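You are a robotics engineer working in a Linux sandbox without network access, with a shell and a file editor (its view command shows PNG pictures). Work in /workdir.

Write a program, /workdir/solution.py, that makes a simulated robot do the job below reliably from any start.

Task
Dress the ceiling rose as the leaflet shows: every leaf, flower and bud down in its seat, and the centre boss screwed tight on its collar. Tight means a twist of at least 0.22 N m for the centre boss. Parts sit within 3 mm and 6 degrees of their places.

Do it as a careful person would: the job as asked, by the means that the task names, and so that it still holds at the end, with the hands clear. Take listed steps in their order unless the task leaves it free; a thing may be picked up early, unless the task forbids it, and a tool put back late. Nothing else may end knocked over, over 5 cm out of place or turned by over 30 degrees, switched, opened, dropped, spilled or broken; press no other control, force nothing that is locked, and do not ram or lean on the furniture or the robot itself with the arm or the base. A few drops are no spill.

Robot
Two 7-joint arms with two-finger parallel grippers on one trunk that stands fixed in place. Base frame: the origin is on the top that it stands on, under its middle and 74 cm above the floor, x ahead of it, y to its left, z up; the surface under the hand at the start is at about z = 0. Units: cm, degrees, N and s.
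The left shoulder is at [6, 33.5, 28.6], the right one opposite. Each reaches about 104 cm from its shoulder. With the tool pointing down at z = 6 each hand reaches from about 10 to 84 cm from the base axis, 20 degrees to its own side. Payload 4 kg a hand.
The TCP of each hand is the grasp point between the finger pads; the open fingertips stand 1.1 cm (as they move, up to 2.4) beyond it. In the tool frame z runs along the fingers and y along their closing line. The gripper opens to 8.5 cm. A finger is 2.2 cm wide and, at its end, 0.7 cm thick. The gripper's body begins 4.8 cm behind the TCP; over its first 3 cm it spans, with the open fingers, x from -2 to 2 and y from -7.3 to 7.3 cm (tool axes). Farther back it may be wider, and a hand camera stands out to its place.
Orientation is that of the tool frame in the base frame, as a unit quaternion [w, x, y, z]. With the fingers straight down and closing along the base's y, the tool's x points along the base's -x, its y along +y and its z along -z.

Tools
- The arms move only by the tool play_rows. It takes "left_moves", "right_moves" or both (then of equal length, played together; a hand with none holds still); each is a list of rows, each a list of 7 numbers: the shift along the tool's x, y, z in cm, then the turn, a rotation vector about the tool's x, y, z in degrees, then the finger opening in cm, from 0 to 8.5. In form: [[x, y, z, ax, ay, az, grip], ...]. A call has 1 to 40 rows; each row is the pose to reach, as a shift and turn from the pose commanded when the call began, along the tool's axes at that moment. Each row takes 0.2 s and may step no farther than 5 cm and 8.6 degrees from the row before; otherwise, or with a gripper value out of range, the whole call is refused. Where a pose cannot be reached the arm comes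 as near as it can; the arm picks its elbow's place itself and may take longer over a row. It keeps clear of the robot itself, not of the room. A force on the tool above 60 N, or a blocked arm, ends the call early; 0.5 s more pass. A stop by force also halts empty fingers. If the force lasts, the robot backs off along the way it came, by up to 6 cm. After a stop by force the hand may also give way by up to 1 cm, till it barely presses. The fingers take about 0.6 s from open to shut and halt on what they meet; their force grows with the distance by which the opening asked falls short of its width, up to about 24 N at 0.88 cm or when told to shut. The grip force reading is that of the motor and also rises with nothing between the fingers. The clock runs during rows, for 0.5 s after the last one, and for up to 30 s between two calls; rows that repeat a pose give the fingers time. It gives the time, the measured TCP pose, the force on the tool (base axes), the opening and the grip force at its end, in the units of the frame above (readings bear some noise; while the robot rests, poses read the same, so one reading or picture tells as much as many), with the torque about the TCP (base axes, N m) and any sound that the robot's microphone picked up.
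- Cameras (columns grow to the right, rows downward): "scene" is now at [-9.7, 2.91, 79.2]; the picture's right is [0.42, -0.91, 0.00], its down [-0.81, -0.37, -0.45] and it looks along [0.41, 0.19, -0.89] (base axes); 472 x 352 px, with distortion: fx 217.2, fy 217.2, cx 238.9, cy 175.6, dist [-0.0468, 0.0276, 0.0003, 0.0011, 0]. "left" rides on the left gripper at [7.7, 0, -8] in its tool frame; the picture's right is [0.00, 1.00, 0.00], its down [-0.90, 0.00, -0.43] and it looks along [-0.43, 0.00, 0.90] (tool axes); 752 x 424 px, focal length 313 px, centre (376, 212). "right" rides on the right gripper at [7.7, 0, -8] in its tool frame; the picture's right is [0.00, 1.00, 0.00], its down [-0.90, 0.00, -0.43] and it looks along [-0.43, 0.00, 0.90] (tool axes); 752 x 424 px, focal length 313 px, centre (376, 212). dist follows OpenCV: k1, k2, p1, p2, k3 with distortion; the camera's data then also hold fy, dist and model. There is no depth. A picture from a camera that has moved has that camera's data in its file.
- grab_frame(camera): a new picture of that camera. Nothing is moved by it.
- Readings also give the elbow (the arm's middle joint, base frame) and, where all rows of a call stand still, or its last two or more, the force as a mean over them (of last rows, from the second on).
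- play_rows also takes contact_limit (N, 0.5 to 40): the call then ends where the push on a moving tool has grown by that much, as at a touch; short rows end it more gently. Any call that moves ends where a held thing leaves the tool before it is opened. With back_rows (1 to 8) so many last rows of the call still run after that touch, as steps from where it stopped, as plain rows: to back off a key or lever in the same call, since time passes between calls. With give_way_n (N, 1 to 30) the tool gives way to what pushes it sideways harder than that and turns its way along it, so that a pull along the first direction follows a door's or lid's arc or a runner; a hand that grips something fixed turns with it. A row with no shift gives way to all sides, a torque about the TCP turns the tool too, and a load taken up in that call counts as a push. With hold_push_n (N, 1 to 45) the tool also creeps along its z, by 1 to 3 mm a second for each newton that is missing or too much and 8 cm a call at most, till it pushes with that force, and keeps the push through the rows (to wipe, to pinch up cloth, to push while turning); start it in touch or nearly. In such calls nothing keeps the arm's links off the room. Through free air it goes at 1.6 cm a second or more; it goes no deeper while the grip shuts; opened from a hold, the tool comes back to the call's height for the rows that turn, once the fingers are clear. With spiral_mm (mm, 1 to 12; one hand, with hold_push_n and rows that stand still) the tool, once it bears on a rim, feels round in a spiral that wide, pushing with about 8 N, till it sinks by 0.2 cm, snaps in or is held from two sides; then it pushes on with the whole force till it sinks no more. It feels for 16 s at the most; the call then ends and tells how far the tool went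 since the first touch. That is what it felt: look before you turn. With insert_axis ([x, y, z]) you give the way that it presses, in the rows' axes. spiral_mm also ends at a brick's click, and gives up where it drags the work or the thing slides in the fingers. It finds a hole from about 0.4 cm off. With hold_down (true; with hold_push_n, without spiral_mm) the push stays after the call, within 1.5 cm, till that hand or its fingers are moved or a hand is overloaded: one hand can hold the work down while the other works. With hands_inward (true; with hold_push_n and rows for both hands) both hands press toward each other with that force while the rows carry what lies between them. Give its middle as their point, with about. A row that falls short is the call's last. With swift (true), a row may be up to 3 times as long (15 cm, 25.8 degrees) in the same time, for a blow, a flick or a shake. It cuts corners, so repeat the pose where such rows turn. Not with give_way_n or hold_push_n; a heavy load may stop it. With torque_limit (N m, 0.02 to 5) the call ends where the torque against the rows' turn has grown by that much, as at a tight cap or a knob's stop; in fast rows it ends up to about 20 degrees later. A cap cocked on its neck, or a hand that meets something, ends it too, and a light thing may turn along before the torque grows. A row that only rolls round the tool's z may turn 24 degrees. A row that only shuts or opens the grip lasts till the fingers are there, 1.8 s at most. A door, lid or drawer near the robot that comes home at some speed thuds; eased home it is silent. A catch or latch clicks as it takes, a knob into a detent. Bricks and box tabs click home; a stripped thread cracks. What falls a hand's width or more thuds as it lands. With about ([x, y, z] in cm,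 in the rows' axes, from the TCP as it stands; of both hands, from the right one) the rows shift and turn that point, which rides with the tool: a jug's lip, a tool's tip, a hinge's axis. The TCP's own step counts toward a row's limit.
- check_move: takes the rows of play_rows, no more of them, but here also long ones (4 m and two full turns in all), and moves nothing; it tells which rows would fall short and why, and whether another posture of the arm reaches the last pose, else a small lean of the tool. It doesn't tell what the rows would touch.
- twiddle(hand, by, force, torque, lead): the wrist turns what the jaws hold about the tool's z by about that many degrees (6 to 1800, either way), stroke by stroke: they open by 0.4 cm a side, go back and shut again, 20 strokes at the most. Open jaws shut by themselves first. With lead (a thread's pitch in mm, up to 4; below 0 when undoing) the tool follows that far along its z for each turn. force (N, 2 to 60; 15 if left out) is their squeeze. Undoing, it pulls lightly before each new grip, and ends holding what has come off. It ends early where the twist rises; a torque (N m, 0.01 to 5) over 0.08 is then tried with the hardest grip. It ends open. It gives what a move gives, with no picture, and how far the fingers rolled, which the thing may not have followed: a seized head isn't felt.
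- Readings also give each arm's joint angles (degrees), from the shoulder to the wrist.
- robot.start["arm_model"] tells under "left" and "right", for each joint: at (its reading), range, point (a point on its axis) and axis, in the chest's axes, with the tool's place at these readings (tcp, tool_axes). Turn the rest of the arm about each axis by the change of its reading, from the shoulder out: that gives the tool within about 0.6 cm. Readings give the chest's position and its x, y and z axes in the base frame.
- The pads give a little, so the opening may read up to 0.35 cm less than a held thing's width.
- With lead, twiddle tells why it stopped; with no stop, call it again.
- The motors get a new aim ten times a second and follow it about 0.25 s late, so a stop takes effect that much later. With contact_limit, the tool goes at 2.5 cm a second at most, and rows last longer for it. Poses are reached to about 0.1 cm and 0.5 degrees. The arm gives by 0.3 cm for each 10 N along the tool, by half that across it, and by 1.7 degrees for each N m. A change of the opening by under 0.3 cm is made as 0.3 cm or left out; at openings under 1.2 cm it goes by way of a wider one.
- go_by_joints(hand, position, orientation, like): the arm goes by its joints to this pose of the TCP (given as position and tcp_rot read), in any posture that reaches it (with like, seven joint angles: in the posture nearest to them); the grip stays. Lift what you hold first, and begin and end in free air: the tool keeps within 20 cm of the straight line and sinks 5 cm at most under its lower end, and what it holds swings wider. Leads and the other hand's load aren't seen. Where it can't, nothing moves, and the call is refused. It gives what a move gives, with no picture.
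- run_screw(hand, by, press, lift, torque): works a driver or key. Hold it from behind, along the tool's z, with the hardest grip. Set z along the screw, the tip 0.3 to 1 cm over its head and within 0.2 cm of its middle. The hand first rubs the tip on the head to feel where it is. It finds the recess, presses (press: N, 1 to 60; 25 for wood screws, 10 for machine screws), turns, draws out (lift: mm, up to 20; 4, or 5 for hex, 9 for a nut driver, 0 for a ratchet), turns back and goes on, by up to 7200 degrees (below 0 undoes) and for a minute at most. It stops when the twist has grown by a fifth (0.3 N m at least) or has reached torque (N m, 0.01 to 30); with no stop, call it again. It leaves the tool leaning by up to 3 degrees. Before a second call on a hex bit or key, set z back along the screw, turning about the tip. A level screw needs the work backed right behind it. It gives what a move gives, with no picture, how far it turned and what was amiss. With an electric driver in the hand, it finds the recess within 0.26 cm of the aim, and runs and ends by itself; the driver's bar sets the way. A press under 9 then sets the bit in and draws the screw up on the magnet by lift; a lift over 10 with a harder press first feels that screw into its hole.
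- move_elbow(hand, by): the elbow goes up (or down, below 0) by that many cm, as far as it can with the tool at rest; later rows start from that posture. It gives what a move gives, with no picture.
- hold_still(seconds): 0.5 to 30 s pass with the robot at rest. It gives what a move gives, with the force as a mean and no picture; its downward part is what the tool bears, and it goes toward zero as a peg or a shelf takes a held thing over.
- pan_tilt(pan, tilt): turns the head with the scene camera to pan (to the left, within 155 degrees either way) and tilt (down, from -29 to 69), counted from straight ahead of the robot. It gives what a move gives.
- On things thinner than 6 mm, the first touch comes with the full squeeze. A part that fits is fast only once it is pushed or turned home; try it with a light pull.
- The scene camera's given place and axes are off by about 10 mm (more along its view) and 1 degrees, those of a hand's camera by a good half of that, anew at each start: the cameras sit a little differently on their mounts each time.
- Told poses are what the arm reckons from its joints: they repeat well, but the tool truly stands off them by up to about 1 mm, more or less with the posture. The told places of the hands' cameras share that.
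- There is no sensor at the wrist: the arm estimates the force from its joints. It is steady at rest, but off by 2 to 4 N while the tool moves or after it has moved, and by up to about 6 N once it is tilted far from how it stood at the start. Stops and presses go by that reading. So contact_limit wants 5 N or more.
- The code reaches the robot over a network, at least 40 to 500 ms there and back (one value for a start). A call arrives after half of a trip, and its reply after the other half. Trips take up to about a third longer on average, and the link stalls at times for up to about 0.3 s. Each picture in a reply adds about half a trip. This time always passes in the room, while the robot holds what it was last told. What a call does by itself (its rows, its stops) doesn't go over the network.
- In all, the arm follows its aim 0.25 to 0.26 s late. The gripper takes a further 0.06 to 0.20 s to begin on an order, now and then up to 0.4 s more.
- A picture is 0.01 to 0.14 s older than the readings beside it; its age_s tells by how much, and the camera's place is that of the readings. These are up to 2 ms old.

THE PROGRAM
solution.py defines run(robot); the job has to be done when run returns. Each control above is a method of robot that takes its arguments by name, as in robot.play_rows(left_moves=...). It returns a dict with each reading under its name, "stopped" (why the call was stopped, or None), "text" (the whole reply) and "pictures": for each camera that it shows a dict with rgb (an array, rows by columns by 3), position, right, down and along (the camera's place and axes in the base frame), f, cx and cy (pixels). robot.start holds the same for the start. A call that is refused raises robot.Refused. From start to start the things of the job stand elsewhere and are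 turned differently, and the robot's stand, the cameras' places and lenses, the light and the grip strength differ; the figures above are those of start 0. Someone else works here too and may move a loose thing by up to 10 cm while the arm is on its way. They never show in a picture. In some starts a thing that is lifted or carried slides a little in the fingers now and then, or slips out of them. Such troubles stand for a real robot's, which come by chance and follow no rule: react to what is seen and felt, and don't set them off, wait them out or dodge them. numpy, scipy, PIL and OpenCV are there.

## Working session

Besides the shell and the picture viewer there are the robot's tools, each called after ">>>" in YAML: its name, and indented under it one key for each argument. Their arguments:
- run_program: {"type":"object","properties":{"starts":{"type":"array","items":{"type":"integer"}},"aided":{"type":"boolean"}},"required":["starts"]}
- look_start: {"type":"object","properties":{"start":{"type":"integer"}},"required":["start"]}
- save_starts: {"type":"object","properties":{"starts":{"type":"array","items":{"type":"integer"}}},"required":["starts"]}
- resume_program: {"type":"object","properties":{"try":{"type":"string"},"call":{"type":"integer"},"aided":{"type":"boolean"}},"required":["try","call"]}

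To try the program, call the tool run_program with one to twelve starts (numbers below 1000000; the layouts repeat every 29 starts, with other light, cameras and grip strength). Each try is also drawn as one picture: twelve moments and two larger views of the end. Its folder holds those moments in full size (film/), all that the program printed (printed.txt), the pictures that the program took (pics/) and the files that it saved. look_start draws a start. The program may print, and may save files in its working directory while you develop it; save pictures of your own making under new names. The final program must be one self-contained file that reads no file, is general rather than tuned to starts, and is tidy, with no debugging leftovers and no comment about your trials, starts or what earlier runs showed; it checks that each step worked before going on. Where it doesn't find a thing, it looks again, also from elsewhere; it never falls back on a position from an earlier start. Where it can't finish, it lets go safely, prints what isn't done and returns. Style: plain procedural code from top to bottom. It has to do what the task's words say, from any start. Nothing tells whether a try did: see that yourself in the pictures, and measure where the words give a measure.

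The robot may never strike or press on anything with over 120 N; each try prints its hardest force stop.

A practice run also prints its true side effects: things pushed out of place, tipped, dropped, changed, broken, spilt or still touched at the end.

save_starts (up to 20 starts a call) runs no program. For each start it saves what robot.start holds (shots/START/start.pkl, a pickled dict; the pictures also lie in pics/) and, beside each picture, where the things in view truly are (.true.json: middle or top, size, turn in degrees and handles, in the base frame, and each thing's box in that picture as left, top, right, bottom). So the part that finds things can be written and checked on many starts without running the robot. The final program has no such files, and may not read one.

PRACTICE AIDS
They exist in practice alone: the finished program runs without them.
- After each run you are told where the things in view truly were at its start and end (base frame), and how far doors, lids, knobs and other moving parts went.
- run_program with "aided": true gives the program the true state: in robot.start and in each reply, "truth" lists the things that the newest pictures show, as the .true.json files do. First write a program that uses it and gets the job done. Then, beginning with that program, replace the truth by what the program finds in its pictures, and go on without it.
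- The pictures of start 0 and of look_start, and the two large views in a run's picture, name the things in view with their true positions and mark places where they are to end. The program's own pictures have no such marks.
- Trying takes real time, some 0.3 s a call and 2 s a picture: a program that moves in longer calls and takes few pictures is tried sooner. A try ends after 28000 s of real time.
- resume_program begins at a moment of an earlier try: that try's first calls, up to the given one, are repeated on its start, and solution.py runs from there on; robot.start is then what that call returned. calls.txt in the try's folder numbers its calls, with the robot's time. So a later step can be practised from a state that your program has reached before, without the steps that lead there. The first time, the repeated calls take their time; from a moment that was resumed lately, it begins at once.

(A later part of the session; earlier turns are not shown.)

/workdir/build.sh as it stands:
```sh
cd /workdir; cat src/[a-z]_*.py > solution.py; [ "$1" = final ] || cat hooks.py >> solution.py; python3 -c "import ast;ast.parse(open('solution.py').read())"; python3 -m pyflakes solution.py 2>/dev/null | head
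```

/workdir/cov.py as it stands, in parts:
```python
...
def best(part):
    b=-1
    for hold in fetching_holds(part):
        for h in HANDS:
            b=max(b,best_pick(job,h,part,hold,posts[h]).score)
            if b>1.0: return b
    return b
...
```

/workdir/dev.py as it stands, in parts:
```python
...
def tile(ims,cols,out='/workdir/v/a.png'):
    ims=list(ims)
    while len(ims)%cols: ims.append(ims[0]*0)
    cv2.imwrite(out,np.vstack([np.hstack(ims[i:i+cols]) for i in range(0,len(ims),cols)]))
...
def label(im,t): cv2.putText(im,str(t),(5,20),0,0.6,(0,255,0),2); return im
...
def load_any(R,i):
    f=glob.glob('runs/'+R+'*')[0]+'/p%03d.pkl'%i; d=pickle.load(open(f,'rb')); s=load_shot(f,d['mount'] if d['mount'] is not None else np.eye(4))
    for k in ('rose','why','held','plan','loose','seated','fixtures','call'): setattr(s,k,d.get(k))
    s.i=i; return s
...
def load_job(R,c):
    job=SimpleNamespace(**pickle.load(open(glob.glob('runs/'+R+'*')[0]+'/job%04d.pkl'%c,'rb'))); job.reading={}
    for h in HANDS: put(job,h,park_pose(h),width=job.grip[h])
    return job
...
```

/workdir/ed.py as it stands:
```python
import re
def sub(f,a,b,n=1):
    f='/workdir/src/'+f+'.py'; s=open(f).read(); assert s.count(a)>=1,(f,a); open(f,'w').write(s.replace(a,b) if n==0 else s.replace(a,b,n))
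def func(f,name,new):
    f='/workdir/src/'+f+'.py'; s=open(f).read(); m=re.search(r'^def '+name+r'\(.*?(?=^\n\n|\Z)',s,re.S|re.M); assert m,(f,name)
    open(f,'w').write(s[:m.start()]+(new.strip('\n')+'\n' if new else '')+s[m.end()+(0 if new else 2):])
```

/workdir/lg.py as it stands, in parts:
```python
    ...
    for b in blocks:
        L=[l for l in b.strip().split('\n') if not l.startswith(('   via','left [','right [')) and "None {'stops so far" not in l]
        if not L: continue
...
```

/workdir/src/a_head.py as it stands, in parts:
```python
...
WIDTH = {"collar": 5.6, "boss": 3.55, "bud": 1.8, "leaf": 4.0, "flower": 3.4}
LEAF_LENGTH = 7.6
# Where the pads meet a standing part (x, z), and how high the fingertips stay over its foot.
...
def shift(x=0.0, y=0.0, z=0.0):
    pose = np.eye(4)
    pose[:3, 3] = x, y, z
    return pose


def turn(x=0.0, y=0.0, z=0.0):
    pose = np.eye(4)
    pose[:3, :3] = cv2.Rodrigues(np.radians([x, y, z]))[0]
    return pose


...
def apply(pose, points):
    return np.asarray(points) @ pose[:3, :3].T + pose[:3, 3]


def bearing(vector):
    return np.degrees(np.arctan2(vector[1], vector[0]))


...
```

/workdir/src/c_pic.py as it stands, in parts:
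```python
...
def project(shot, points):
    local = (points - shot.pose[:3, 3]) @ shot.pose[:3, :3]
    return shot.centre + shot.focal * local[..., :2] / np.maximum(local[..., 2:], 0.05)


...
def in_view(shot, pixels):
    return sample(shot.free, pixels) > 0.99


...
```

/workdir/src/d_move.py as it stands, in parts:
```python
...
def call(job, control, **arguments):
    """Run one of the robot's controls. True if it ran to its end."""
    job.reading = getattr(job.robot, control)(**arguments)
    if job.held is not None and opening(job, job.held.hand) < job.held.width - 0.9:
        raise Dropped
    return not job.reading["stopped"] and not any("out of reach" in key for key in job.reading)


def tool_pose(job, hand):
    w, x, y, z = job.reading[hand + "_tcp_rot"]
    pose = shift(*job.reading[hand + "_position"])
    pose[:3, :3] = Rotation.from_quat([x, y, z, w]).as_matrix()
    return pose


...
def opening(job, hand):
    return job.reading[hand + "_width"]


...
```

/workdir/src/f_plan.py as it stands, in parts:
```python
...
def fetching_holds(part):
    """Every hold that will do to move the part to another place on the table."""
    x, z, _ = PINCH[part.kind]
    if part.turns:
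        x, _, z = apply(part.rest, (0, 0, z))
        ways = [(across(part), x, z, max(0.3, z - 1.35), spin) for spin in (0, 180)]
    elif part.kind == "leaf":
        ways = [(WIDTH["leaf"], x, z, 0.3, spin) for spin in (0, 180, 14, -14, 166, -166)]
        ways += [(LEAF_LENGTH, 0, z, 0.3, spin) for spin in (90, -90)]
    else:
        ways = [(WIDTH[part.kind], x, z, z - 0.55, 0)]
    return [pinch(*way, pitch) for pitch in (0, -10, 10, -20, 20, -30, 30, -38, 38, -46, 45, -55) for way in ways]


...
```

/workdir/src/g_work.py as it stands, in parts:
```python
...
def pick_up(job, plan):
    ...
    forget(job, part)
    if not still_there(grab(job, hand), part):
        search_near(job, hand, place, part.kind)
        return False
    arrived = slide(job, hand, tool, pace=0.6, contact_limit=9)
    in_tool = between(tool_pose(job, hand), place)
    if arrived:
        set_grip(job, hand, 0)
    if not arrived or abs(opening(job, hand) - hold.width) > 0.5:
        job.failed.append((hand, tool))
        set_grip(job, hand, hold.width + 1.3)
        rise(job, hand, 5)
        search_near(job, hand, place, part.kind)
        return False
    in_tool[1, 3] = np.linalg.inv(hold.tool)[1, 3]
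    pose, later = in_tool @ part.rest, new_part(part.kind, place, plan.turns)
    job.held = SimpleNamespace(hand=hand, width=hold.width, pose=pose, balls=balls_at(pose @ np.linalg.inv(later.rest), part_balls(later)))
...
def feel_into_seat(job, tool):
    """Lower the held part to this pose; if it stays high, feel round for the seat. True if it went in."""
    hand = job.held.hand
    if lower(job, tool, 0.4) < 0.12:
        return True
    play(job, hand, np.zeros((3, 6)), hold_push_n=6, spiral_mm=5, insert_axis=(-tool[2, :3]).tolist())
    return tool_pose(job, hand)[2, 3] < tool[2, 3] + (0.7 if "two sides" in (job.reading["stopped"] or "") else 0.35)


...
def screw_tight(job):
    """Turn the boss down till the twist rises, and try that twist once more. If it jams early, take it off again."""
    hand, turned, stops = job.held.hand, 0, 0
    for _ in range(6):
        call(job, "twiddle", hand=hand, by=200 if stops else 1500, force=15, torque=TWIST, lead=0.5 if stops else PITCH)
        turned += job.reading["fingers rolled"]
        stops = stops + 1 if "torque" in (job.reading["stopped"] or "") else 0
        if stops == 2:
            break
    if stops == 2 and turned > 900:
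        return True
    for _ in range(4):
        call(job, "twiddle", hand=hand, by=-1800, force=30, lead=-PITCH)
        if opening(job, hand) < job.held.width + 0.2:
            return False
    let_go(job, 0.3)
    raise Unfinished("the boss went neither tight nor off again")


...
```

```bash
cd /workdir; export OMP_NUM_THREADS=1; cat > p.py <<'E'
from ed import *
sub('f_plan','''        ways += [(LEAF_LENGTH, 0, z, 0.3, spin) for spin in (90, -90)]
''','''        ways += [(LEAF_ASKEW, 0.3, z, 0.3, spin) for spin in (35, -35, 145, -145)]
        ways += [(LEAF_LENGTH, 0, z, 0.3, spin) for spin in (90, -90)]
''')
sub('a_head','LEAF_LENGTH = 7.6','LEAF_LENGTH, LEAF_ASKEW = 7.6, 4.7  # a leaf from end to end, and across at 35 degrees')
sub('d_move','''    if job.held is not None and opening(job, job.held.hand) < job.held.width - 0.9:
        raise Dropped
''','''    if job.held is not None and (stopped_by(job, "left the tool") or opening(job, job.held.hand) < 0.6 * job.held.width):
        raise Dropped
''')
sub('d_move','''def tool_pose(job''','''def stopped_by(job, words):
    return words in (job.reading["stopped"] or "")


def tool_pose(job''')
sub('g_work','abs(opening(job, hand) - hold.width) > 0.5','abs(opening(job, hand) - hold.width) > 0.18 * hold.width')
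sub('g_work','"two sides" in (job.reading["stopped"] or "")','stopped_by(job, "two sides")')
sub('g_work','"torque" in (job.reading["stopped"] or "")','stopped_by(job, "torque")')
E
python3 p.py; python3 t3.py 020_start2 020_start12 020_start20 > v/o1 2>&1 &
cat > leaf.py <<'E'
from dev import *
ims=[]
for R in sys.argv[1:]:
    c=int(sorted(glob.glob('runs/'+R+'/job*.pkl'))[0][-8:-4]); job=load_job(R+'/',c); F=job.fixtures; n=int((F[:,2]==1).sum()); a,b=F[0,:2],F[n-1,:2]
    L=shift(*(a+b)/2)@turn(z=bearing(b-a)-90)@shift(-.7)
    u,v=np.meshgrid(np.linspace(21.1,-21.1,330),np.linspace(1,0,232)); P=apply(L,np.dstack([v*14,u,v*26.3])); best=(0,None)
    for i in range(1,34):
        try: s=load_any(R+'/',i)
        except Exception: continue
        px=project(s,P); sc=in_view(s,px).mean()**3*np.linalg.norm(px[116,0]-px[116,-1]).clip(0,500)*np.linalg.norm(px[0,165]-px[-1,165]).clip(0,300)
        if sc>best[0]: best=(sc,cv2.remap(s.rgb[:,:,::-1].copy(),*px.astype('f4').transpose(2,0,1),1))
    ims.append(label(best[1],R[4:]))
tile(ims,4)
E
python3 leaf.py $(ls runs | grep 020_); wait; cat v/o1
```

```text
020_start2 [ 29. -15.]
boss 1 l [48. 21.] p26 w4 [45. 17.] 1.9 0s; bud  r [  5. -40.] p45 w2 [ 29. -39.] 1.1 0s; leaf  r [ 6. 21.] p8 w4 #4 1.2 0s; flower  r [  7. -52.] p16 w3 #4 0.9 0s; 
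  moves 22 legs 302 time 8
020_start12 [24. 20.]
boss 1 l [23. 53.] p10 w4 [44. 48.] 2.1 0s; boss 1 l [44. 48.] p26 w4 [ 32. -20.] 2.5 0s; leaf  l [-4. 57.] p10 w5 [20. -4.] 3.2 0s; leaf  r [24. 38.] p-10 w8 [20. -4.] 2.2 0s; leaf  l [-4. 42.] p38 w8 [20. -4.] 3.2 0s; flower  r [-1.  8.] p8 w3 #2 1.1 0s; [via2 11legs 0s] flower  l [ 15. -30.] p30 w3 [20. -4.] 3.2 0s; 
  moves 26 legs 431 time 9
020_start20 [ 29. -15.]
boss 1 l [48. 21.] p26 w4 [45. 17.] 1.9 0s; bud  r [  5. -40.] p45 w2 [ 29. -39.] 1.1 0s; leaf  r [ 6. 21.] p8 w4 #4 1.2 0s; flower  r [  7. -52.] p16 w3 #4 0.9 0s; 
  moves 22 legs 302 time 8Traceback (most recent call last):
  File "/workdir/leaf.py", line 4, in <module>
    c=int(sorted(glob.glob('runs/'+R+'/job*.pkl'))[0][-8:-4]); job=load_job(R+'/',c); F=job.fixtures; n=int((F[:,2]==1).sum()); a,b=F[0,:2],F[n-1,:2]
                                                                   ~~~~~~~~^^^^^^^^^
  File "/workdir/dev.py", line 58, in load_job
    job=SimpleNamespace(**pickle.load(open(glob.glob('runs/'+R+'*')[0]+'/job%04d.pkl'%c,'rb'))); job.reading={}
                                      ~~~~^^^^^^^^^^^^^^^^^^^^^^^^^^^^^^^^^^^^^^^^^^^^^^^^^^^
NotADirectoryError: [Errno 20] Not a directory: 'runs/020_start0/job0647.pkl/job0183.pkl'
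```

View /workdir/v/a.png

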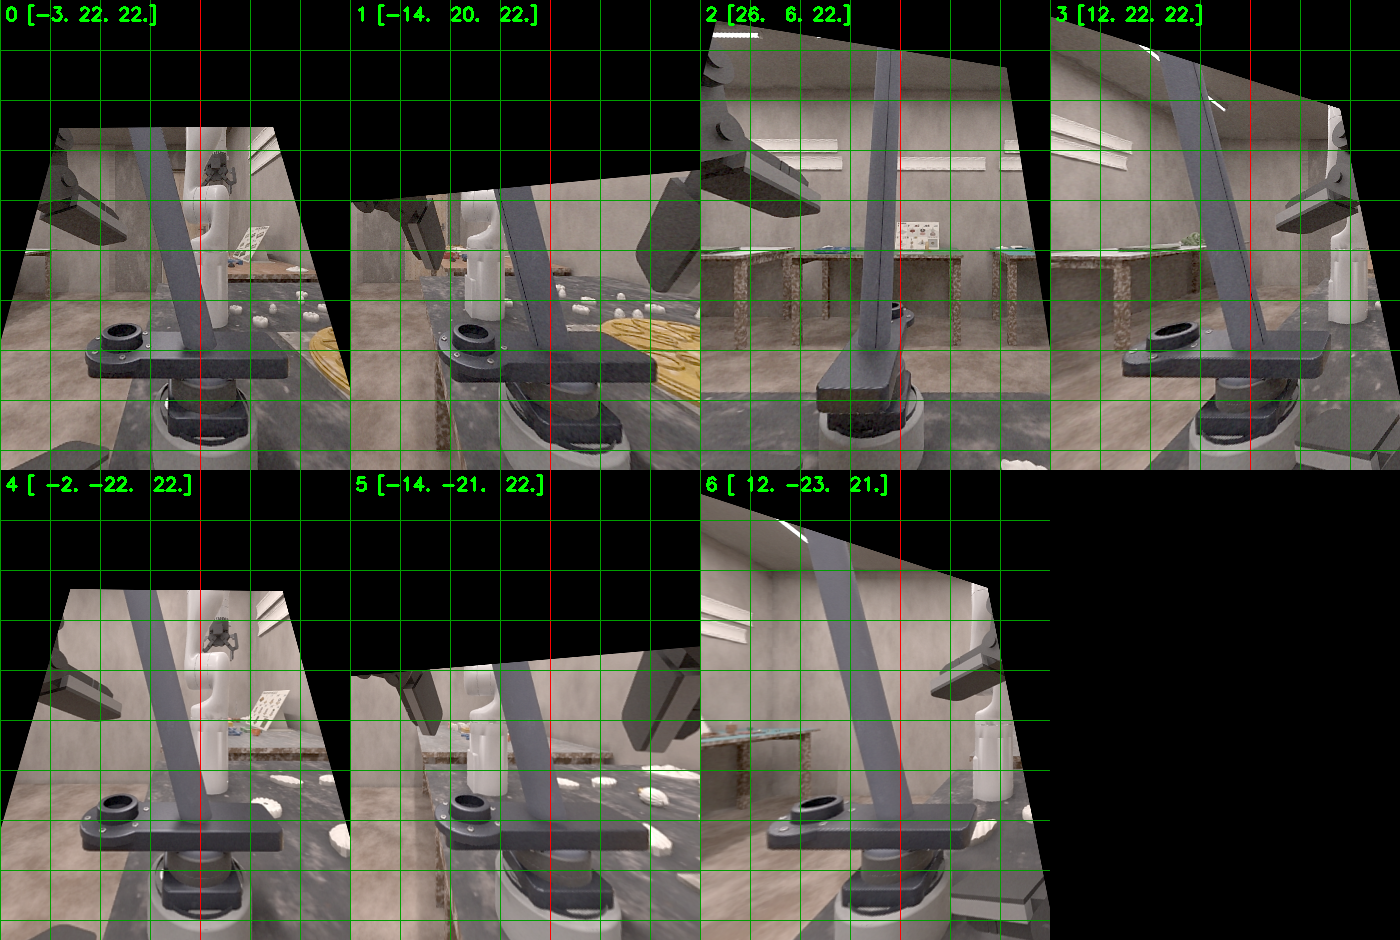

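```bash
cd /workdir; export OMP_NUM_THREADS=1; sed -i "s/glob.glob('runs\/'+R+'\*')\[0\]/sorted(glob.glob('runs\/'+R+'*'))[0]/" dev.py t3.py; sed -i "s/R+'\/',/R,/g" leaf.py; python3 t3.py 020_start2 > v/o1 2>&1 & python3 leaf.py $(ls runs | grep 020_); wait; cat v/o1
```

```text
020_start2 [ 34. -10.]
boss 1 l [42. 24.] p26 w4 [46. 26.] 2.7 0s; leaf  l [ 4. 24.] p38 w8 [14. 10.] 2.1 0s; 
  moves 22 legs 260 time 9
```

View /workdir/v/a.png

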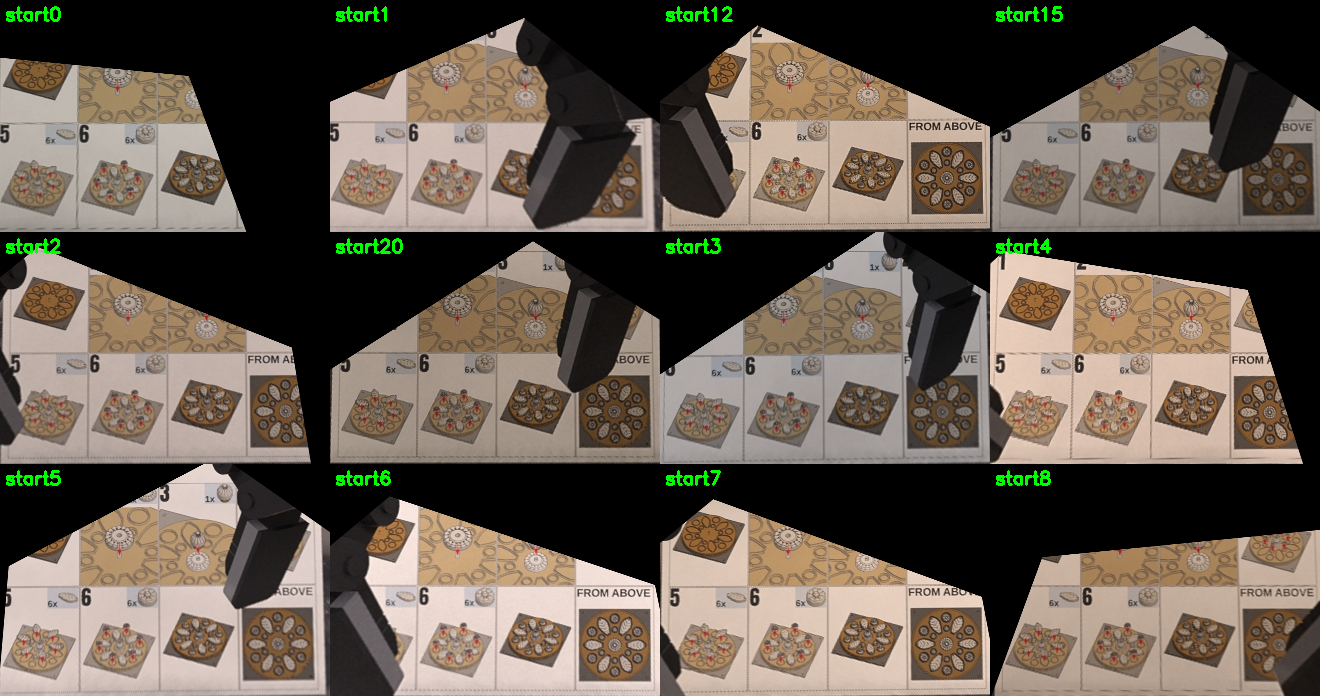

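```bash
cd /workdir; sed -i "s/('   via','left \[','right \[')/('   via','left [','right [','   NO LOCAL')/" lg.py; sh build.sh
```

```text
(no output)
```

>>> run_program:
  starts: [2,12,9,10,11,13,14,16,17,18,21,22]
  aided: true

```text
start 2: the program ran to its end; ended at 1677 s after 886 calls; force stops 0; side effects: none; picture: runs/023_start2/film.png
truly, at the start (base frame, cm): plaster leaf middle [44.1, 14.4, 1.0], turned -148.0 degrees; plaster flower middle [44.1, -29.1, 1.0], turned -118.0 degrees; plaster bud middle [51.5, -37.7, 1.3], turned -36.0 degrees; plaster leaf middle [19.3, 10.5, 1.0], turned -149.0 degrees; plaster flower middle [44.3, -45.8, 1.0], turned -63.0 degrees; plaster bud middle [15.7, -14.7, 1.3], turned 169.0 degrees; plaster leaf middle [4.0, 24.1, 1.0], turned 5.0 degrees; plaster bud middle [50.2, -46.1, 1.3], turned -1.0 degrees; plaster leaf middle [33.2, 9.2, 1.0], turned 107.0 degrees; plaster flower middle [38.1, -30.4, 1.0], turned -165.0 degrees; plaster bud middle [42.3, -39.4, 1.3], turned -53.0 degrees; plaster leaf middle [25.8, 22.5, 1.0], turned -178.0 degrees; plaster flower middle [28.8, -40.9, 1.0], turned -77.0 degrees; plaster leaf middle [52.4, 32.6, 1.0], turned -61.0 degrees; plaster flower middle [25.0, -50.2, 1.0], turned 124.0 degrees; plaster bud middle [10.7, -20.1, 1.3], turned 160.0 degrees
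truly, at the end (base frame, cm): plaster leaf middle [34.0, -19.1, 3.6], turned -90.0 degrees; plaster flower middle [39.5, -0.6, 3.6], turned 1.0 degrees; plaster leaf middle [41.8, -5.5, 3.6], turned 31.0 degrees; plaster flower middle [28.4, -0.5, 3.6], turned 22.0 degrees; plaster leaf middle [26.2, -14.6, 3.6], turned -150.0 degrees; plaster flower middle [45.0, -10.1, 3.6], turned -4.0 degrees; plaster leaf middle [41.8, -14.5, 3.6], turned -30.0 degrees; plaster flower middle [39.5, -19.5, 3.6], turned -83.0 degrees; plaster bud middle [27.5, -10.0, 3.9], turned 57.0 degrees; plaster leaf middle [34.0, -1.0, 3.6], turned 89.0 degrees; plaster flower middle [23.0, -9.9, 3.6], turned 4.0 degrees; plaster bud middle [30.7, -15.5, 3.9], turned 92.0 degrees; plaster leaf middle [26.2, -5.6, 3.6], turned 151.0 degrees; plaster flower middle [28.6, -19.6, 3.6], turned 167.0 degrees; plaster bud middle [30.8, -4.5, 3.9], turned 88.0 degrees; fluted collar middle [34.0, -10.1, 3.3], turned -14.0 degrees
END 886 116 1677.3 seated 20 cpu 36

start 12: the program ran to its end; ended at 2195 s after 1271 calls; force stops 0; side effects: none; picture: runs/023_start12/film.png
truly, at the start (base frame, cm): plaster leaf middle [31.0, 67.1, 1.0], turned -51.0 degrees; plaster flower middle [-1.9, -11.0, 1.0], turned 31.0 degrees; plaster bud middle [16.6, -0.3, 1.3], turned 78.0 degrees; plaster leaf middle [-3.4, 41.7, 1.0], turned -140.0 degrees; plaster flower middle [9.1, -16.6, 1.0], turned 133.0 degrees; plaster bud middle [33.7, 0.0, 1.3], turned -30.0 degrees; plaster leaf middle [-3.7, 56.2, 1.0], turned -25.0 degrees; plaster flower middle [42.0, -12.5, 1.0], turned -156.0 degrees; plaster bud middle [5.9, 15.5, 1.3], turned -11.0 degrees; plaster leaf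 middle [23.5, 38.3, 1.0], turned 10.0 degrees; plaster flower middle [15.2, -29.9, 1.0], turned 154.0 degrees; plaster bud middle [23.2, 1.5, 1.3], turned -46.0 degrees; plaster leaf middle [34.1, 40.5, 1.0], turned 23.0 degrees; plaster flower middle [28.8, -7.9, 1.0], turned -72.0 degrees; plaster bud middle [44.2, -6.7, 1.3], turned -77.0 degrees; plaster leaf middle [31.7, 54.1, 1.0], turned 26.0 degrees
truly, at the end (base frame, cm): plaster leaf middle [31.8, 15.5, 3.6], turned -31.0 degrees; plaster flower middle [29.6, 29.6, 3.6], turned 31.0 degrees; plaster bud middle [20.8, 14.5, 3.9], turned 98.0 degrees; plaster leaf middle [16.1, 24.5, 3.6], turned 150.0 degrees; plaster flower middle [35.1, 20.0, 3.6], turned 30.0 degrees; plaster bud middle [17.5, 20.0, 3.9], turned 8.0 degrees; plaster leaf middle [16.2, 15.5, 3.6], turned -149.0 degrees; plaster flower middle [13.0, 20.0, 3.6], turned -97.0 degrees; plaster bud middle [27.2, 14.4, 3.9], turned -75.0 degrees; plaster leaf middle [24.0, 29.0, 3.6], turned 90.0 degrees; plaster flower middle [18.6, 29.5, 3.6], turned -55.0 degrees; plaster bud middle [30.4, 20.0, 3.9], turned -147.0 degrees; plaster leaf middle [31.8, 24.4, 3.6], turned 30.0 degrees; plaster flower middle [29.6, 10.5, 3.6], turned -83.0 degrees; plaster bud middle [27.2, 25.6, 3.9], turned 97.0 degrees; plaster leaf middle [24.1, 11.0, 3.6], turned -90.0 degrees
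END 1271 137 2195.0 seated 20 cpu 39

start 9: the program ran to its end; ended at 1488 s after 870 calls; force stops 0; side effects: none; picture: runs/023_start9/film.png
truly, at the start (base frame, cm): plaster leaf middle [6.5, 12.7, 1.0], turned -68.0 degrees; plaster flower middle [46.8, -28.3, 1.0], turned -42.0 degrees; plaster bud middle [56.7, -41.1, 1.3], turned -167.0 degrees; plaster leaf middle [24.9, 22.9, 1.0], turned 110.0 degrees; plaster flower middle [35.2, -26.7, 1.0], turned 167.0 degrees; plaster bud middle [37.3, -44.9, 1.3], turned 3.0 degrees; plaster leaf middle [23.6, 39.7, 1.0], turned -157.0 degrees; plaster flower middle [17.1, -23.8, 1.0], turned -145.0 degrees; plaster bud middle [32.2, -43.3, 1.3], turned -87.0 degrees; plaster leaf middle [34.4, 21.3, 1.0], turned -10.0 degrees; plaster flower middle [42.2, -35.3, 1.0], turned 18.0 degrees; plaster bud middle [44.1, 19.5, 1.3], turned 85.0 degrees; plaster leaf middle [44.8, 41.1, 1.0], turned 59.0 degrees; plaster flower middle [22.0, -30.5, 1.0], turned -142.0 degrees; plaster bud middle [53.6, 5.0, 1.3], turned -150.0 degrees; plaster leaf middle [30.7, 32.2, 1.0], turned 176.0 degrees
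truly, at the end (base frame, cm): plaster leaf middle [34.1, 9.0, 3.6], turned 90.0 degrees; plaster flower middle [28.5, 9.4, 3.6], turned 75.0 degrees; plaster bud middle [40.4, 0.1, 3.9], turned -141.0 degrees; plaster leaf middle [26.3, 4.5, 3.6], turned 150.0 degrees; plaster flower middle [22.9, 0.0, 3.6], turned -174.0 degrees; plaster bud middle [37.1, -5.5, 3.9], turned 55.0 degrees; plaster leaf middle [26.2, -4.5, 3.6], turned -150.0 degrees; plaster flower middle [39.6, 9.5, 3.6], turned -146.0 degrees; plaster bud middle [27.5, -0.1, 3.9], turned 69.0 degrees; plaster leaf middle [41.8, -4.5, 3.6], turned -31.0 degrees; plaster flower middle [45.0, -0.1, 3.6], turned -158.0 degrees; plaster bud middle [37.2, 5.5, 3.9], turned 22.0 degrees; plaster leaf middle [33.9, -9.0, 3.6], turned -90.0 degrees; plaster flower middle [28.4, -9.5, 3.6], turned -103.0 degrees; plaster bud middle [30.8, -5.6, 3.9], turned -87.0 degrees; plaster leaf middle [41.9, 4.5, 3.6], turned 31.0 degrees
END 870 118 1488.0 seated 20 cpu 39

start 10: the program ran to its end; ended at 1736 s after 1035 calls; force stops 0; side effects: none; picture: runs/023_start10/film.png
truly, at the start (base frame, cm): plaster leaf middle [12.2, 24.8, 1.0], turned 169.0 degrees; plaster flower middle [40.6, -16.3, 1.0], turned -9.0 degrees; plaster bud middle [16.0, -22.4, 1.3], turned 67.0 degrees; plaster flower middle [19.2, -15.7, 1.0], turned 96.0 degrees; plaster bud middle [14.8, 7.2, 1.3], turned -113.0 degrees; plaster leaf middle [37.9, 37.8, 1.0], turned -25.0 degrees; plaster flower middle [15.2, -7.2, 1.0], turned 51.0 degrees; plaster bud middle [13.9, 0.3, 1.3], turned 139.0 degrees; plaster leaf middle [22.7, 52.8, 1.0], turned -165.0 degrees; plaster flower middle [26.3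, -21.6, 1.0], turned -86.0 degrees; plaster bud middle [39.9, -27.5, 1.3], turned 132.0 degrees; plaster leaf middle [52.4, 51.8, 1.0], turned 68.0 degrees; plaster flower middle [53.2, -20.3, 1.0], turned 138.0 degrees; plaster bud middle [48.4, -13.5, 1.3], turned -83.0 degrees; plaster leaf middle [39.1, 56.1, 1.0], turned 155.0 degrees; plaster flower middle [51.8, 4.8, 1.0], turned 15.0 degrees
truly, at the end (base frame, cm): plaster leaf middle [34.1, 18.9, 3.6], turned 89.0 degrees; plaster flower middle [28.6, 0.5, 3.6], turned 62.0 degrees; plaster bud middle [37.2, 15.6, 3.9], turned 112.0 degrees; plaster leaf middle [41.8, 5.4, 3.6], turned -29.0 degrees; plaster flower middle [45.0, 9.9, 3.6], turned -108.0 degrees; plaster bud middle [30.9, 15.5, 3.9], turned 19.0 degrees; plaster leaf middle [34.0, 1.0, 3.6], turned -90.0 degrees; plaster flower middle [23.0, 10.0, 3.6], turned 108.0 degrees; plaster bud middle [40.5, 9.9, 3.9], turned 178.0 degrees; plaster leaf middle [26.2, 14.4, 3.6], turned 150.0 degrees; plaster flower middle [39.5, 19.5, 3.6], turned 0.0 degrees; plaster bud middle [30.8, 4.5, 3.9], turned -121.0 degrees; plaster leaf middle [41.9, 14.5, 3.6], turned 31.0 degrees; plaster flower middle [28.5, 19.4, 3.6], turned -141.0 degrees; plaster bud middle [27.6, 9.9, 3.9], turned -37.0 degrees; plaster leaf middle [26.2, 5.4, 3.6], turned -150.0 degrees
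END 1035 133 1735.9 seated 20 cpu 40

start 11: the program ran to its end; ended at 1552 s after 897 calls; force stops 0; side effects: none; picture: runs/023_start11/film.png
truly, at the start (base frame, cm): plaster leaf middle [10.2, 5.5, 1.0], turned -179.0 degrees; plaster flower middle [34.0, -24.7, 1.0], turned -86.0 degrees; plaster bud middle [22.7, -42.2, 1.3], turned -118.0 degrees; plaster leaf middle [29.1, 34.9, 1.0], turned -6.0 degrees; plaster flower middle [33.1, -34.8, 1.0], turned -62.0 degrees; plaster bud middle [24.9, -37.9, 1.3], turned -61.0 degrees; plaster flower middle [40.9, -20.7, 1.0], turned -159.0 degrees; plaster bud middle [45.1, -28.9, 1.3], turned -14.0 degrees; plaster leaf middle [35.4, 24.1, 1.0], turned -59.0 degrees; plaster flower middle [13.1, -25.6, 1.0], turned -146.0 degrees; plaster bud middle [44.9, -34.7, 1.3], turned -173.0 degrees; plaster leaf middle [50.1, 39.6, 1.0], turned -120.0 degrees; plaster flower middle [30.7, -18.3, 1.0], turned 156.0 degrees; plaster bud middle [49.3, -21.7, 1.3], turned -106.0 degrees; plaster leaf middle [14.3, 21.7, 1.0], turned 23.0 degrees; plaster flower middle [10.5, -13.0, 1.0], turned -39.0 degrees
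truly, at the end (base frame, cm): plaster leaf middle [26.3, 4.5, 3.6], turned 150.0 degrees; plaster flower middle [28.5, -9.6, 3.6], turned -49.0 degrees; plaster bud middle [27.5, 0.0, 3.9], turned -18.0 degrees; plaster leaf middle [41.9, 4.5, 3.6], turned 30.0 degrees; plaster flower middle [39.4, -9.6, 3.6], turned 79.0 degrees; plaster bud middle [40.4, -0.1, 3.9], turned -158.0 degrees; plaster leaf middle [33.9, 9.0, 3.6], turned 90.0 degrees; plaster flower middle [22.9, 0.0, 3.6], turned -130.0 degrees; plaster bud middle [37.1, -5.5, 3.9], turned 74.0 degrees; plaster leaf middle [41.8, -4.5, 3.6], turned -29.0 degrees; plaster flower middle [28.5, 9.5, 3.6], turned 87.0 degrees; plaster bud middle [30.7, 5.6, 3.9], turned -111.0 degrees; plaster leaf middle [33.9, -8.9, 3.6], turned -90.0 degrees; plaster flower middle [45.0, 0.0, 3.6], turned -173.0 degrees; plaster bud middle [37.2, 5.5, 3.9], turned -49.0 degrees; plaster leaf middle [26.2, -4.6, 3.6], turned -151.0 degrees
END 897 117 1552.1 seated 20 cpu 37

start 13: the program ran to its end; ended at 1540 s after 926 calls; force stops 0; side effects: none; picture: runs/023_start13/film.png
truly, at the start (base frame, cm): plaster leaf middle [23.9, 42.7, 1.0], turned 95.0 degrees; plaster flower middle [15.3, -16.2, 1.0], turned 120.0 degrees; plaster bud middle [40.7, 1.9, 1.3], turned 72.0 degrees; plaster leaf middle [9.9, 24.4, 1.0], turned 12.0 degrees; plaster flower middle [31.0, -17.0, 1.0], turned -116.0 degrees; plaster bud middle [43.1, -12.6, 1.3], turned -145.0 degrees; plaster leaf middle [48.2, 66.2, 1.0], turned -30.0 degrees; plaster flower middle [26.8, -6.8, 1.0], turned 114.0 degrees; plaster bud middle [47.7, -15.9, 1.3], turned -27.0 degrees; plaster leaf middle [53.8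, 49.5, 1.0], turned 141.0 degrees; plaster flower middle [37.1, -5.1, 1.0], turned 154.0 degrees; plaster bud middle [53.9, -6.5, 1.3], turned 107.0 degrees; plaster leaf middle [13.3, 61.9, 1.0], turned -153.0 degrees; plaster flower middle [26.8, -0.3, 1.0], turned -95.0 degrees; plaster bud middle [36.2, 2.0, 1.3], turned 5.0 degrees; plaster leaf middle [23.9, 53.6, 1.0], turned 146.0 degrees
truly, at the end (base frame, cm): plaster leaf middle [26.1, 15.5, 3.6], turned -149.0 degrees; plaster flower middle [39.6, 29.5, 3.6], turned -133.0 degrees; plaster bud middle [30.8, 25.5, 3.9], turned -149.0 degrees; plaster leaf middle [26.1, 24.5, 3.6], turned 149.0 degrees; plaster flower middle [45.1, 20.0, 3.6], turned -171.0 degrees; plaster bud middle [37.2, 14.4, 3.9], turned -157.0 degrees; plaster leaf middle [41.8, 24.5, 3.6], turned 30.0 degrees; plaster flower middle [22.9, 20.0, 3.6], turned 143.0 degrees; plaster bud middle [40.4, 19.9, 3.9], turned 11.0 degrees; plaster leaf middle [41.8, 15.4, 3.6], turned -30.0 degrees; plaster flower middle [28.5, 10.4, 3.6], turned -108.0 degrees; plaster bud middle [30.8, 14.4, 3.9], turned 116.0 degrees; plaster leaf middle [34.0, 11.0, 3.6], turned -90.0 degrees; plaster flower middle [39.5, 10.4, 3.6], turned -29.0 degrees; plaster bud middle [27.6, 20.0, 3.9], turned 24.0 degrees; plaster leaf middle [34.0, 29.1, 3.6], turned 90.0 degrees
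END 926 121 1540.3 seated 20 cpu 36

start 14: the program ran to its end; ended at 2037 s after 955 calls; force stops 0; side effects: none; picture: runs/023_start14/film.png
truly, at the start (base frame, cm): plaster leaf middle [14.5, 29.7, 1.0], turned -86.0 degrees; plaster flower middle [33.0, -29.3, 1.0], turned 118.0 degrees; plaster bud middle [47.0, -32.9, 1.3], turned -64.0 degrees; plaster leaf middle [31.8, 35.9, 1.0], turned 17.0 degrees; plaster flower middle [18.8, -21.9, 1.0], turned 170.0 degrees; plaster bud middle [33.7, -44.4, 1.3], turned 114.0 degrees; plaster leaf middle [10.9, 10.2, 1.0], turned -177.0 degrees; plaster flower middle [33.7, -22.0, 1.0], turned 61.0 degrees; plaster bud middle [30.5, -39.9, 1.3], turned 169.0 degrees; plaster leaf middle [42.6, 28.1, 1.0], turned -102.0 degrees; plaster flower middle [58.1, -32.9, 1.0], turned -121.0 degrees; plaster bud middle [22.5, -45.2, 1.3], turned -127.0 degrees; plaster leaf middle [24.8, 22.9, 1.0], turned -141.0 degrees; plaster flower middle [14.3, -6.6, 1.0], turned -14.0 degrees; plaster bud middle [39.8, -34.3, 1.3], turned 171.0 degrees; plaster leaf middle [18.6, 40.6, 1.0], turned 171.0 degrees
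truly, at the end (base frame, cm): plaster leaf middle [34.1, 9.0, 3.6], turned 90.0 degrees; plaster flower middle [39.4, -9.5, 3.6], turned -120.0 degrees; plaster bud middle [30.8, -5.5, 3.9], turned 25.0 degrees; plaster leaf middle [41.8, -4.6, 3.6], turned -29.0 degrees; plaster flower middle [45.1, 0.0, 3.6], turned 155.0 degrees; plaster bud middle [27.5, 0.0, 3.9], turned -170.0 degrees; plaster leaf middle [26.2, -4.4, 3.6], turned -150.0 degrees; plaster flower middle [28.4, -9.5, 3.6], turned 92.0 degrees; plaster bud middle [37.2, -5.6, 3.9], turned 124.0 degrees; plaster leaf middle [26.1, 4.5, 3.6], turned 149.0 degrees; plaster flower middle [23.0, 0.1, 3.6], turned -44.0 degrees; plaster bud middle [37.3, 5.6, 3.9], turned -26.0 degrees; plaster leaf middle [41.7, 4.5, 3.6], turned 29.0 degrees; plaster flower middle [28.5, 9.5, 3.6], turned -15.0 degrees; plaster bud middle [40.5, 0.1, 3.9], turned 137.0 degrees; plaster leaf middle [34.0, -9.0, 3.6], turned -90.0 degrees
END 955 122 2036.4 seated 20 cpu 37

start 16: the program ran to its end; ended at 1814 s after 956 calls; force stops 0; side effects: none; picture: runs/023_start16/film.png
truly, at the start (base frame, cm): plaster leaf middle [14.4, 16.2, 1.0], turned 2.0 degrees; plaster flower middle [30.8, -41.3, 1.0], turned -114.0 degrees; plaster bud middle [54.3, -26.9, 1.3], turned -175.0 degrees; plaster leaf middle [42.7, 38.9, 1.0], turned -169.0 degrees; plaster flower middle [46.8, -40.1, 1.0], turned -100.0 degrees; plaster leaf middle [33.4, 13.2, 1.0], turned -85.0 degrees; plaster flower middle [9.7, -24.4, 1.0], turned -42.0 degrees; plaster leaf middle [31.0, 25.0, 1.0], turned -178.0 degrees; plaster flower middle [17.8, -35.6, 1.0], turned -112.0 degrees; plaster bud middle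 [51.6, -13.5, 1.3], turned 15.0 degrees; plaster leaf middle [14.3, 6.2, 1.0], turned -157.0 degrees; plaster flower middle [37.2, -32.8, 1.0], turned 133.0 degrees; plaster leaf middle [30.9, 37.0, 1.0], turned 80.0 degrees; plaster flower middle [47.9, -31.8, 1.0], turned 72.0 degrees; plaster bud middle [34.0, -53.7, 1.3], turned 134.0 degrees; fluted collar middle [42.8, 16.9, 0.7], turned -170.0 degrees
truly, at the end (base frame, cm): plaster leaf middle [41.8, -14.6, 3.6], turned -30.0 degrees; plaster flower middle [28.5, -19.6, 3.6], turned -105.0 degrees; plaster bud middle [27.5, -10.0, 3.9], turned -158.0 degrees; plaster leaf middle [26.3, -5.6, 3.6], turned 150.0 degrees; plaster flower middle [39.5, -19.6, 3.6], turned -38.0 degrees; plaster bud middle [30.8, -4.4, 3.9], turned 89.0 degrees; plaster leaf middle [41.9, -5.5, 3.6], turned 30.0 degrees; plaster flower middle [22.9, -10.1, 3.6], turned -131.0 degrees; plaster bud middle [40.3, -10.0, 3.9], turned 1.0 degrees; plaster leaf middle [34.1, -19.1, 3.6], turned -91.0 degrees; plaster flower middle [28.6, -0.4, 3.6], turned -107.0 degrees; plaster bud middle [37.1, -4.5, 3.9], turned 74.0 degrees; plaster leaf middle [34.0, -1.1, 3.6], turned 90.0 degrees; plaster flower middle [39.5, -0.5, 3.6], turned -130.0 degrees; plaster bud middle [30.8, -15.5, 3.9], turned -150.0 degrees; plaster leaf middle [26.1, -14.5, 3.6], turned -150.0 degrees
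END 956 118 1814.3 seated 20 cpu 36

start 17: the program ran to its end; ended at 1539 s after 867 calls; force stops 0; side effects: none; picture: runs/023_start17/film.png
truly, at the start (base frame, cm): plaster leaf middle [9.2, 16.5, 1.0], turned -108.0 degrees; plaster flower middle [25.0, -29.3, 1.0], turned -70.0 degrees; plaster bud middle [36.6, -22.3, 1.3], turned 45.0 degrees; plaster leaf middle [49.6, 45.0, 1.0], turned -78.0 degrees; plaster flower middle [42.8, -21.5, 1.0], turned 13.0 degrees; plaster bud middle [36.5, -34.9, 1.3], turned 153.0 degrees; plaster leaf middle [17.2, 26.8, 1.0], turned -46.0 degrees; plaster flower middle [42.5, -29.3, 1.0], turned 0.0 degrees; plaster bud middle [48.7, -20.1, 1.3], turned -27.0 degrees; plaster leaf middle [52.4, 34.5, 1.0], turned -67.0 degrees; plaster flower middle [24.0, -36.5, 1.0], turned 157.0 degrees; plaster leaf middle [27.4, 32.9, 1.0], turned 10.0 degrees; plaster flower middle [12.5, -3.7, 1.0], turned -151.0 degrees; plaster leaf middle [38.8, 38.0, 1.0], turned 178.0 degrees; plaster flower middle [44.4, -42.9, 1.0], turned 156.0 degrees; plaster bud middle [34.4, -26.9, 1.3], turned 102.0 degrees
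truly, at the end (base frame, cm): plaster leaf middle [41.8, -4.6, 3.6], turned -30.0 degrees; plaster flower middle [45.0, 0.0, 3.6], turned -102.0 degrees; plaster bud middle [37.3, 5.5, 3.9], turned 68.0 degrees; plaster leaf middle [26.2, -4.6, 3.6], turned -150.0 degrees; plaster flower middle [39.5, 9.4, 3.6], turned 85.0 degrees; plaster bud middle [40.4, 0.1, 3.9], turned 157.0 degrees; plaster leaf middle [41.8, 4.4, 3.6], turned 30.0 degrees; plaster flower middle [28.6, 9.5, 3.6], turned 86.0 degrees; plaster bud middle [30.8, -5.6, 3.9], turned 26.0 degrees; plaster leaf middle [26.2, 4.4, 3.6], turned 150.0 degrees; plaster flower middle [39.4, -9.5, 3.6], turned -104.0 degrees; plaster bud middle [30.8, 5.5, 3.9], turned -166.0 degrees; plaster leaf middle [34.1, 8.9, 3.6], turned 90.0 degrees; plaster flower middle [23.0, -0.1, 3.6], turned 175.0 degrees; plaster bud middle [37.2, -5.5, 3.9], turned -127.0 degrees; plaster leaf middle [34.0, -9.0, 3.6], turned -90.0 degrees
END 867 119 1539.2 seated 20 cpu 40

start 18: the program ran to its end; ended at 1467 s after 867 calls; force stops 0; side effects: none; picture: runs/023_start18/film.png
truly, at the start (base frame, cm): plaster leaf middle [23.6, 33.4, 1.0], turned 58.0 degrees; plaster flower middle [42.2, -43.3, 1.0], turned -157.0 degrees; plaster bud middle [51.9, 7.7, 1.3], turned -134.0 degrees; plaster leaf middle [30.6, 48.1, 1.0], turned -30.0 degrees; plaster flower middle [40.7, -22.1, 1.0], turned 10.0 degrees; plaster bud middle [34.4, -34.5, 1.3], turned 60.0 degrees; plaster leaf middle [33.3, 38.4, 1.0], turned -48.0 degrees; plaster flower middle [30.2, -22.8, 1.0], turned -80.0 degrees; plaster bud middle [6.1, -14.0, 1.3], turned -151.0 degrees; plaster leaf middle [11.6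, 1.6, 1.0], turned -88.0 degrees; plaster flower middle [46.4, -21.0, 1.0], turned -173.0 degrees; plaster bud middle [16.1, -18.0, 1.3], turned 153.0 degrees; plaster leaf middle [57.0, 28.0, 1.0], turned -91.0 degrees; plaster flower middle [22.5, -20.3, 1.0], turned 69.0 degrees; plaster bud middle [42.0, -29.8, 1.3], turned -166.0 degrees; plaster leaf middle [27.4, 24.6, 1.0], turned 163.0 degrees
truly, at the end (base frame, cm): plaster leaf middle [41.8, -4.6, 3.6], turned -30.0 degrees; plaster flower middle [23.0, -0.1, 3.6], turned -41.0 degrees; plaster bud middle [27.5, 0.0, 3.9], turned -147.0 degrees; plaster leaf middle [26.1, 4.5, 3.6], turned 150.0 degrees; plaster flower middle [44.9, 0.0, 3.6], turned 69.0 degrees; plaster bud middle [30.7, 5.6, 3.9], turned 133.0 degrees; plaster leaf middle [41.8, 4.6, 3.6], turned 29.0 degrees; plaster flower middle [39.5, -9.6, 3.6], turned -139.0 degrees; plaster bud middle [37.2, 5.5, 3.9], turned -95.0 degrees; plaster leaf middle [34.0, -9.0, 3.6], turned -91.0 degrees; plaster flower middle [39.5, 9.4, 3.6], turned -87.0 degrees; plaster bud middle [30.7, -5.6, 3.9], turned -152.0 degrees; plaster leaf middle [34.0, 8.9, 3.6], turned 89.0 degrees; plaster flower middle [28.5, 9.5, 3.6], turned 49.0 degrees; plaster bud middle [40.3, -0.1, 3.9], turned -69.0 degrees; plaster leaf middle [26.2, -4.6, 3.6], turned -151.0 degrees
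END 867 116 1466.6 seated 20 cpu 36

start 21: the program ran to its end; ended at 1506 s after 908 calls; force stops 0; side effects: none; picture: runs/023_start21/film.png
truly, at the start (base frame, cm): plaster flower middle [29.9, -23.9, 1.0], turned -139.0 degrees; plaster bud middle [9.8, -17.4, 1.3], turned 64.0 degrees; plaster flower middle [12.6, 9.7, 1.0], turned 28.0 degrees; plaster bud middle [28.2, -3.1, 1.3], turned 167.0 degrees; plaster leaf middle [39.3, 49.7, 1.0], turned 92.0 degrees; plaster flower middle [37.3, -3.5, 1.0], turned 167.0 degrees; plaster bud middle [30.2, -15.8, 1.3], turned 60.0 degrees; plaster leaf middle [37.1, 41.1, 1.0], turned -163.0 degrees; plaster flower middle [20.0, -15.3, 1.0], turned -44.0 degrees; plaster bud middle [46.3, -20.3, 1.3], turned -61.0 degrees; plaster leaf middle [28.5, 42.6, 1.0], turned -97.0 degrees; plaster flower middle [49.7, -9.3, 1.0], turned 53.0 degrees; plaster bud middle [29.8, -7.9, 1.3], turned -161.0 degrees; plaster leaf middle [50.0, 50.1, 1.0], turned 61.0 degrees; plaster flower middle [22.1, -2.6, 1.0], turned 114.0 degrees; plaster bud middle [46.1, -0.6, 1.3], turned -168.0 degrees
truly, at the end (base frame, cm): plaster leaf middle [34.0, 11.0, 3.6], turned -90.0 degrees; plaster flower middle [39.6, 29.5, 3.6], turned -71.0 degrees; plaster bud middle [40.4, 20.0, 3.9], turned 132.0 degrees; plaster leaf middle [26.2, 24.4, 3.6], turned 150.0 degrees; plaster flower middle [22.9, 20.1, 3.6], turned 78.0 degrees; plaster bud middle [30.7, 14.4, 3.9], turned 50.0 degrees; plaster leaf middle [41.8, 24.6, 3.6], turned 30.0 degrees; plaster flower middle [45.0, 19.9, 3.6], turned -89.0 degrees; plaster bud middle [37.2, 14.4, 3.9], turned -170.0 degrees; plaster leaf middle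 [34.0, 29.0, 3.6], turned 90.0 degrees; plaster flower middle [28.5, 29.5, 3.6], turned -40.0 degrees; plaster bud middle [27.6, 20.0, 3.9], turned -2.0 degrees; plaster leaf middle [26.2, 15.4, 3.6], turned -150.0 degrees; plaster flower middle [28.5, 10.5, 3.6], turned -125.0 degrees; plaster bud middle [37.1, 25.5, 3.9], turned 148.0 degrees; plaster leaf middle [41.8, 15.4, 3.6], turned -30.0 degrees
END 908 121 1505.8 seated 20 cpu 37

start 22: the program ran to its end; ended at 1755 s after 965 calls; force stops 0; side effects: none; picture: runs/023_start22/film.png
truly, at the start (base frame, cm): plaster leaf middle [11.8, 0.3, 1.0], turned 76.0 degrees; plaster flower middle [29.3, -37.7, 1.0], turned -39.0 degrees; plaster leaf middle [19.4, 32.2, 1.0], turned -75.0 degrees; plaster flower middle [15.8, -37.3, 1.0], turned 125.0 degrees; plaster bud middle [52.4, -7.1, 1.3], turned -62.0 degrees; plaster leaf middle [51.2, 36.9, 1.0], turned 20.0 degrees; plaster flower middle [10.9, -24.7, 1.0], turned 0.0 degrees; plaster bud middle [45.9, -25.6, 1.3], turned 89.0 degrees; plaster leaf middle [8.0, 16.7, 1.0], turned 147.0 degrees; plaster flower middle [31.4, -19.6, 1.0], turned 117.0 degrees; plaster bud middle [38.5, -31.0, 1.3], turned -130.0 degrees; plaster leaf middle [36.0, 22.4, 1.0], turned 30.0 degrees; plaster flower middle [51.2, -24.0, 1.0], turned -163.0 degrees; plaster bud middle [42.6, -30.3, 1.3], turned -11.0 degrees; plaster leaf middle [38.9, 39.3, 1.0], turned -43.0 degrees; plaster flower middle [33.6, -26.0, 1.0], turned 169.0 degrees
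truly, at the end (base frame, cm): plaster leaf middle [34.1, 9.0, 3.6], turned 90.0 degrees; plaster flower middle [28.6, -9.5, 3.6], turned 92.0 degrees; plaster bud middle [37.2, -5.6, 3.9], turned 126.0 degrees; plaster leaf middle [34.1, -9.0, 3.6], turned -90.0 degrees; plaster flower middle [39.6, 9.5, 3.6], turned 149.0 degrees; plaster bud middle [30.9, -5.6, 3.9], turned -167.0 degrees; plaster leaf middle [26.1, -4.5, 3.6], turned -150.0 degrees; plaster flower middle [45.0, 0.1, 3.6], turned -21.0 degrees; plaster bud middle [37.3, 5.6, 3.9], turned 148.0 degrees; plaster leaf middle [41.9, -4.5, 3.6], turned -31.0 degrees; plaster flower middle [28.5, 9.6, 3.6], turned 95.0 degrees; plaster bud middle [30.9, 5.6, 3.9], turned -5.0 degrees; plaster leaf middle [41.8, 4.4, 3.6], turned 30.0 degrees; plaster flower middle [23.0, 0.0, 3.6], turned -112.0 degrees; plaster bud middle [40.4, 0.1, 3.9], turned -29.0 degrees; plaster leaf middle [26.2, 4.5, 3.6], turned 150.0 degrees
END 965 126 1754.5 seated 20 cpu 39
```

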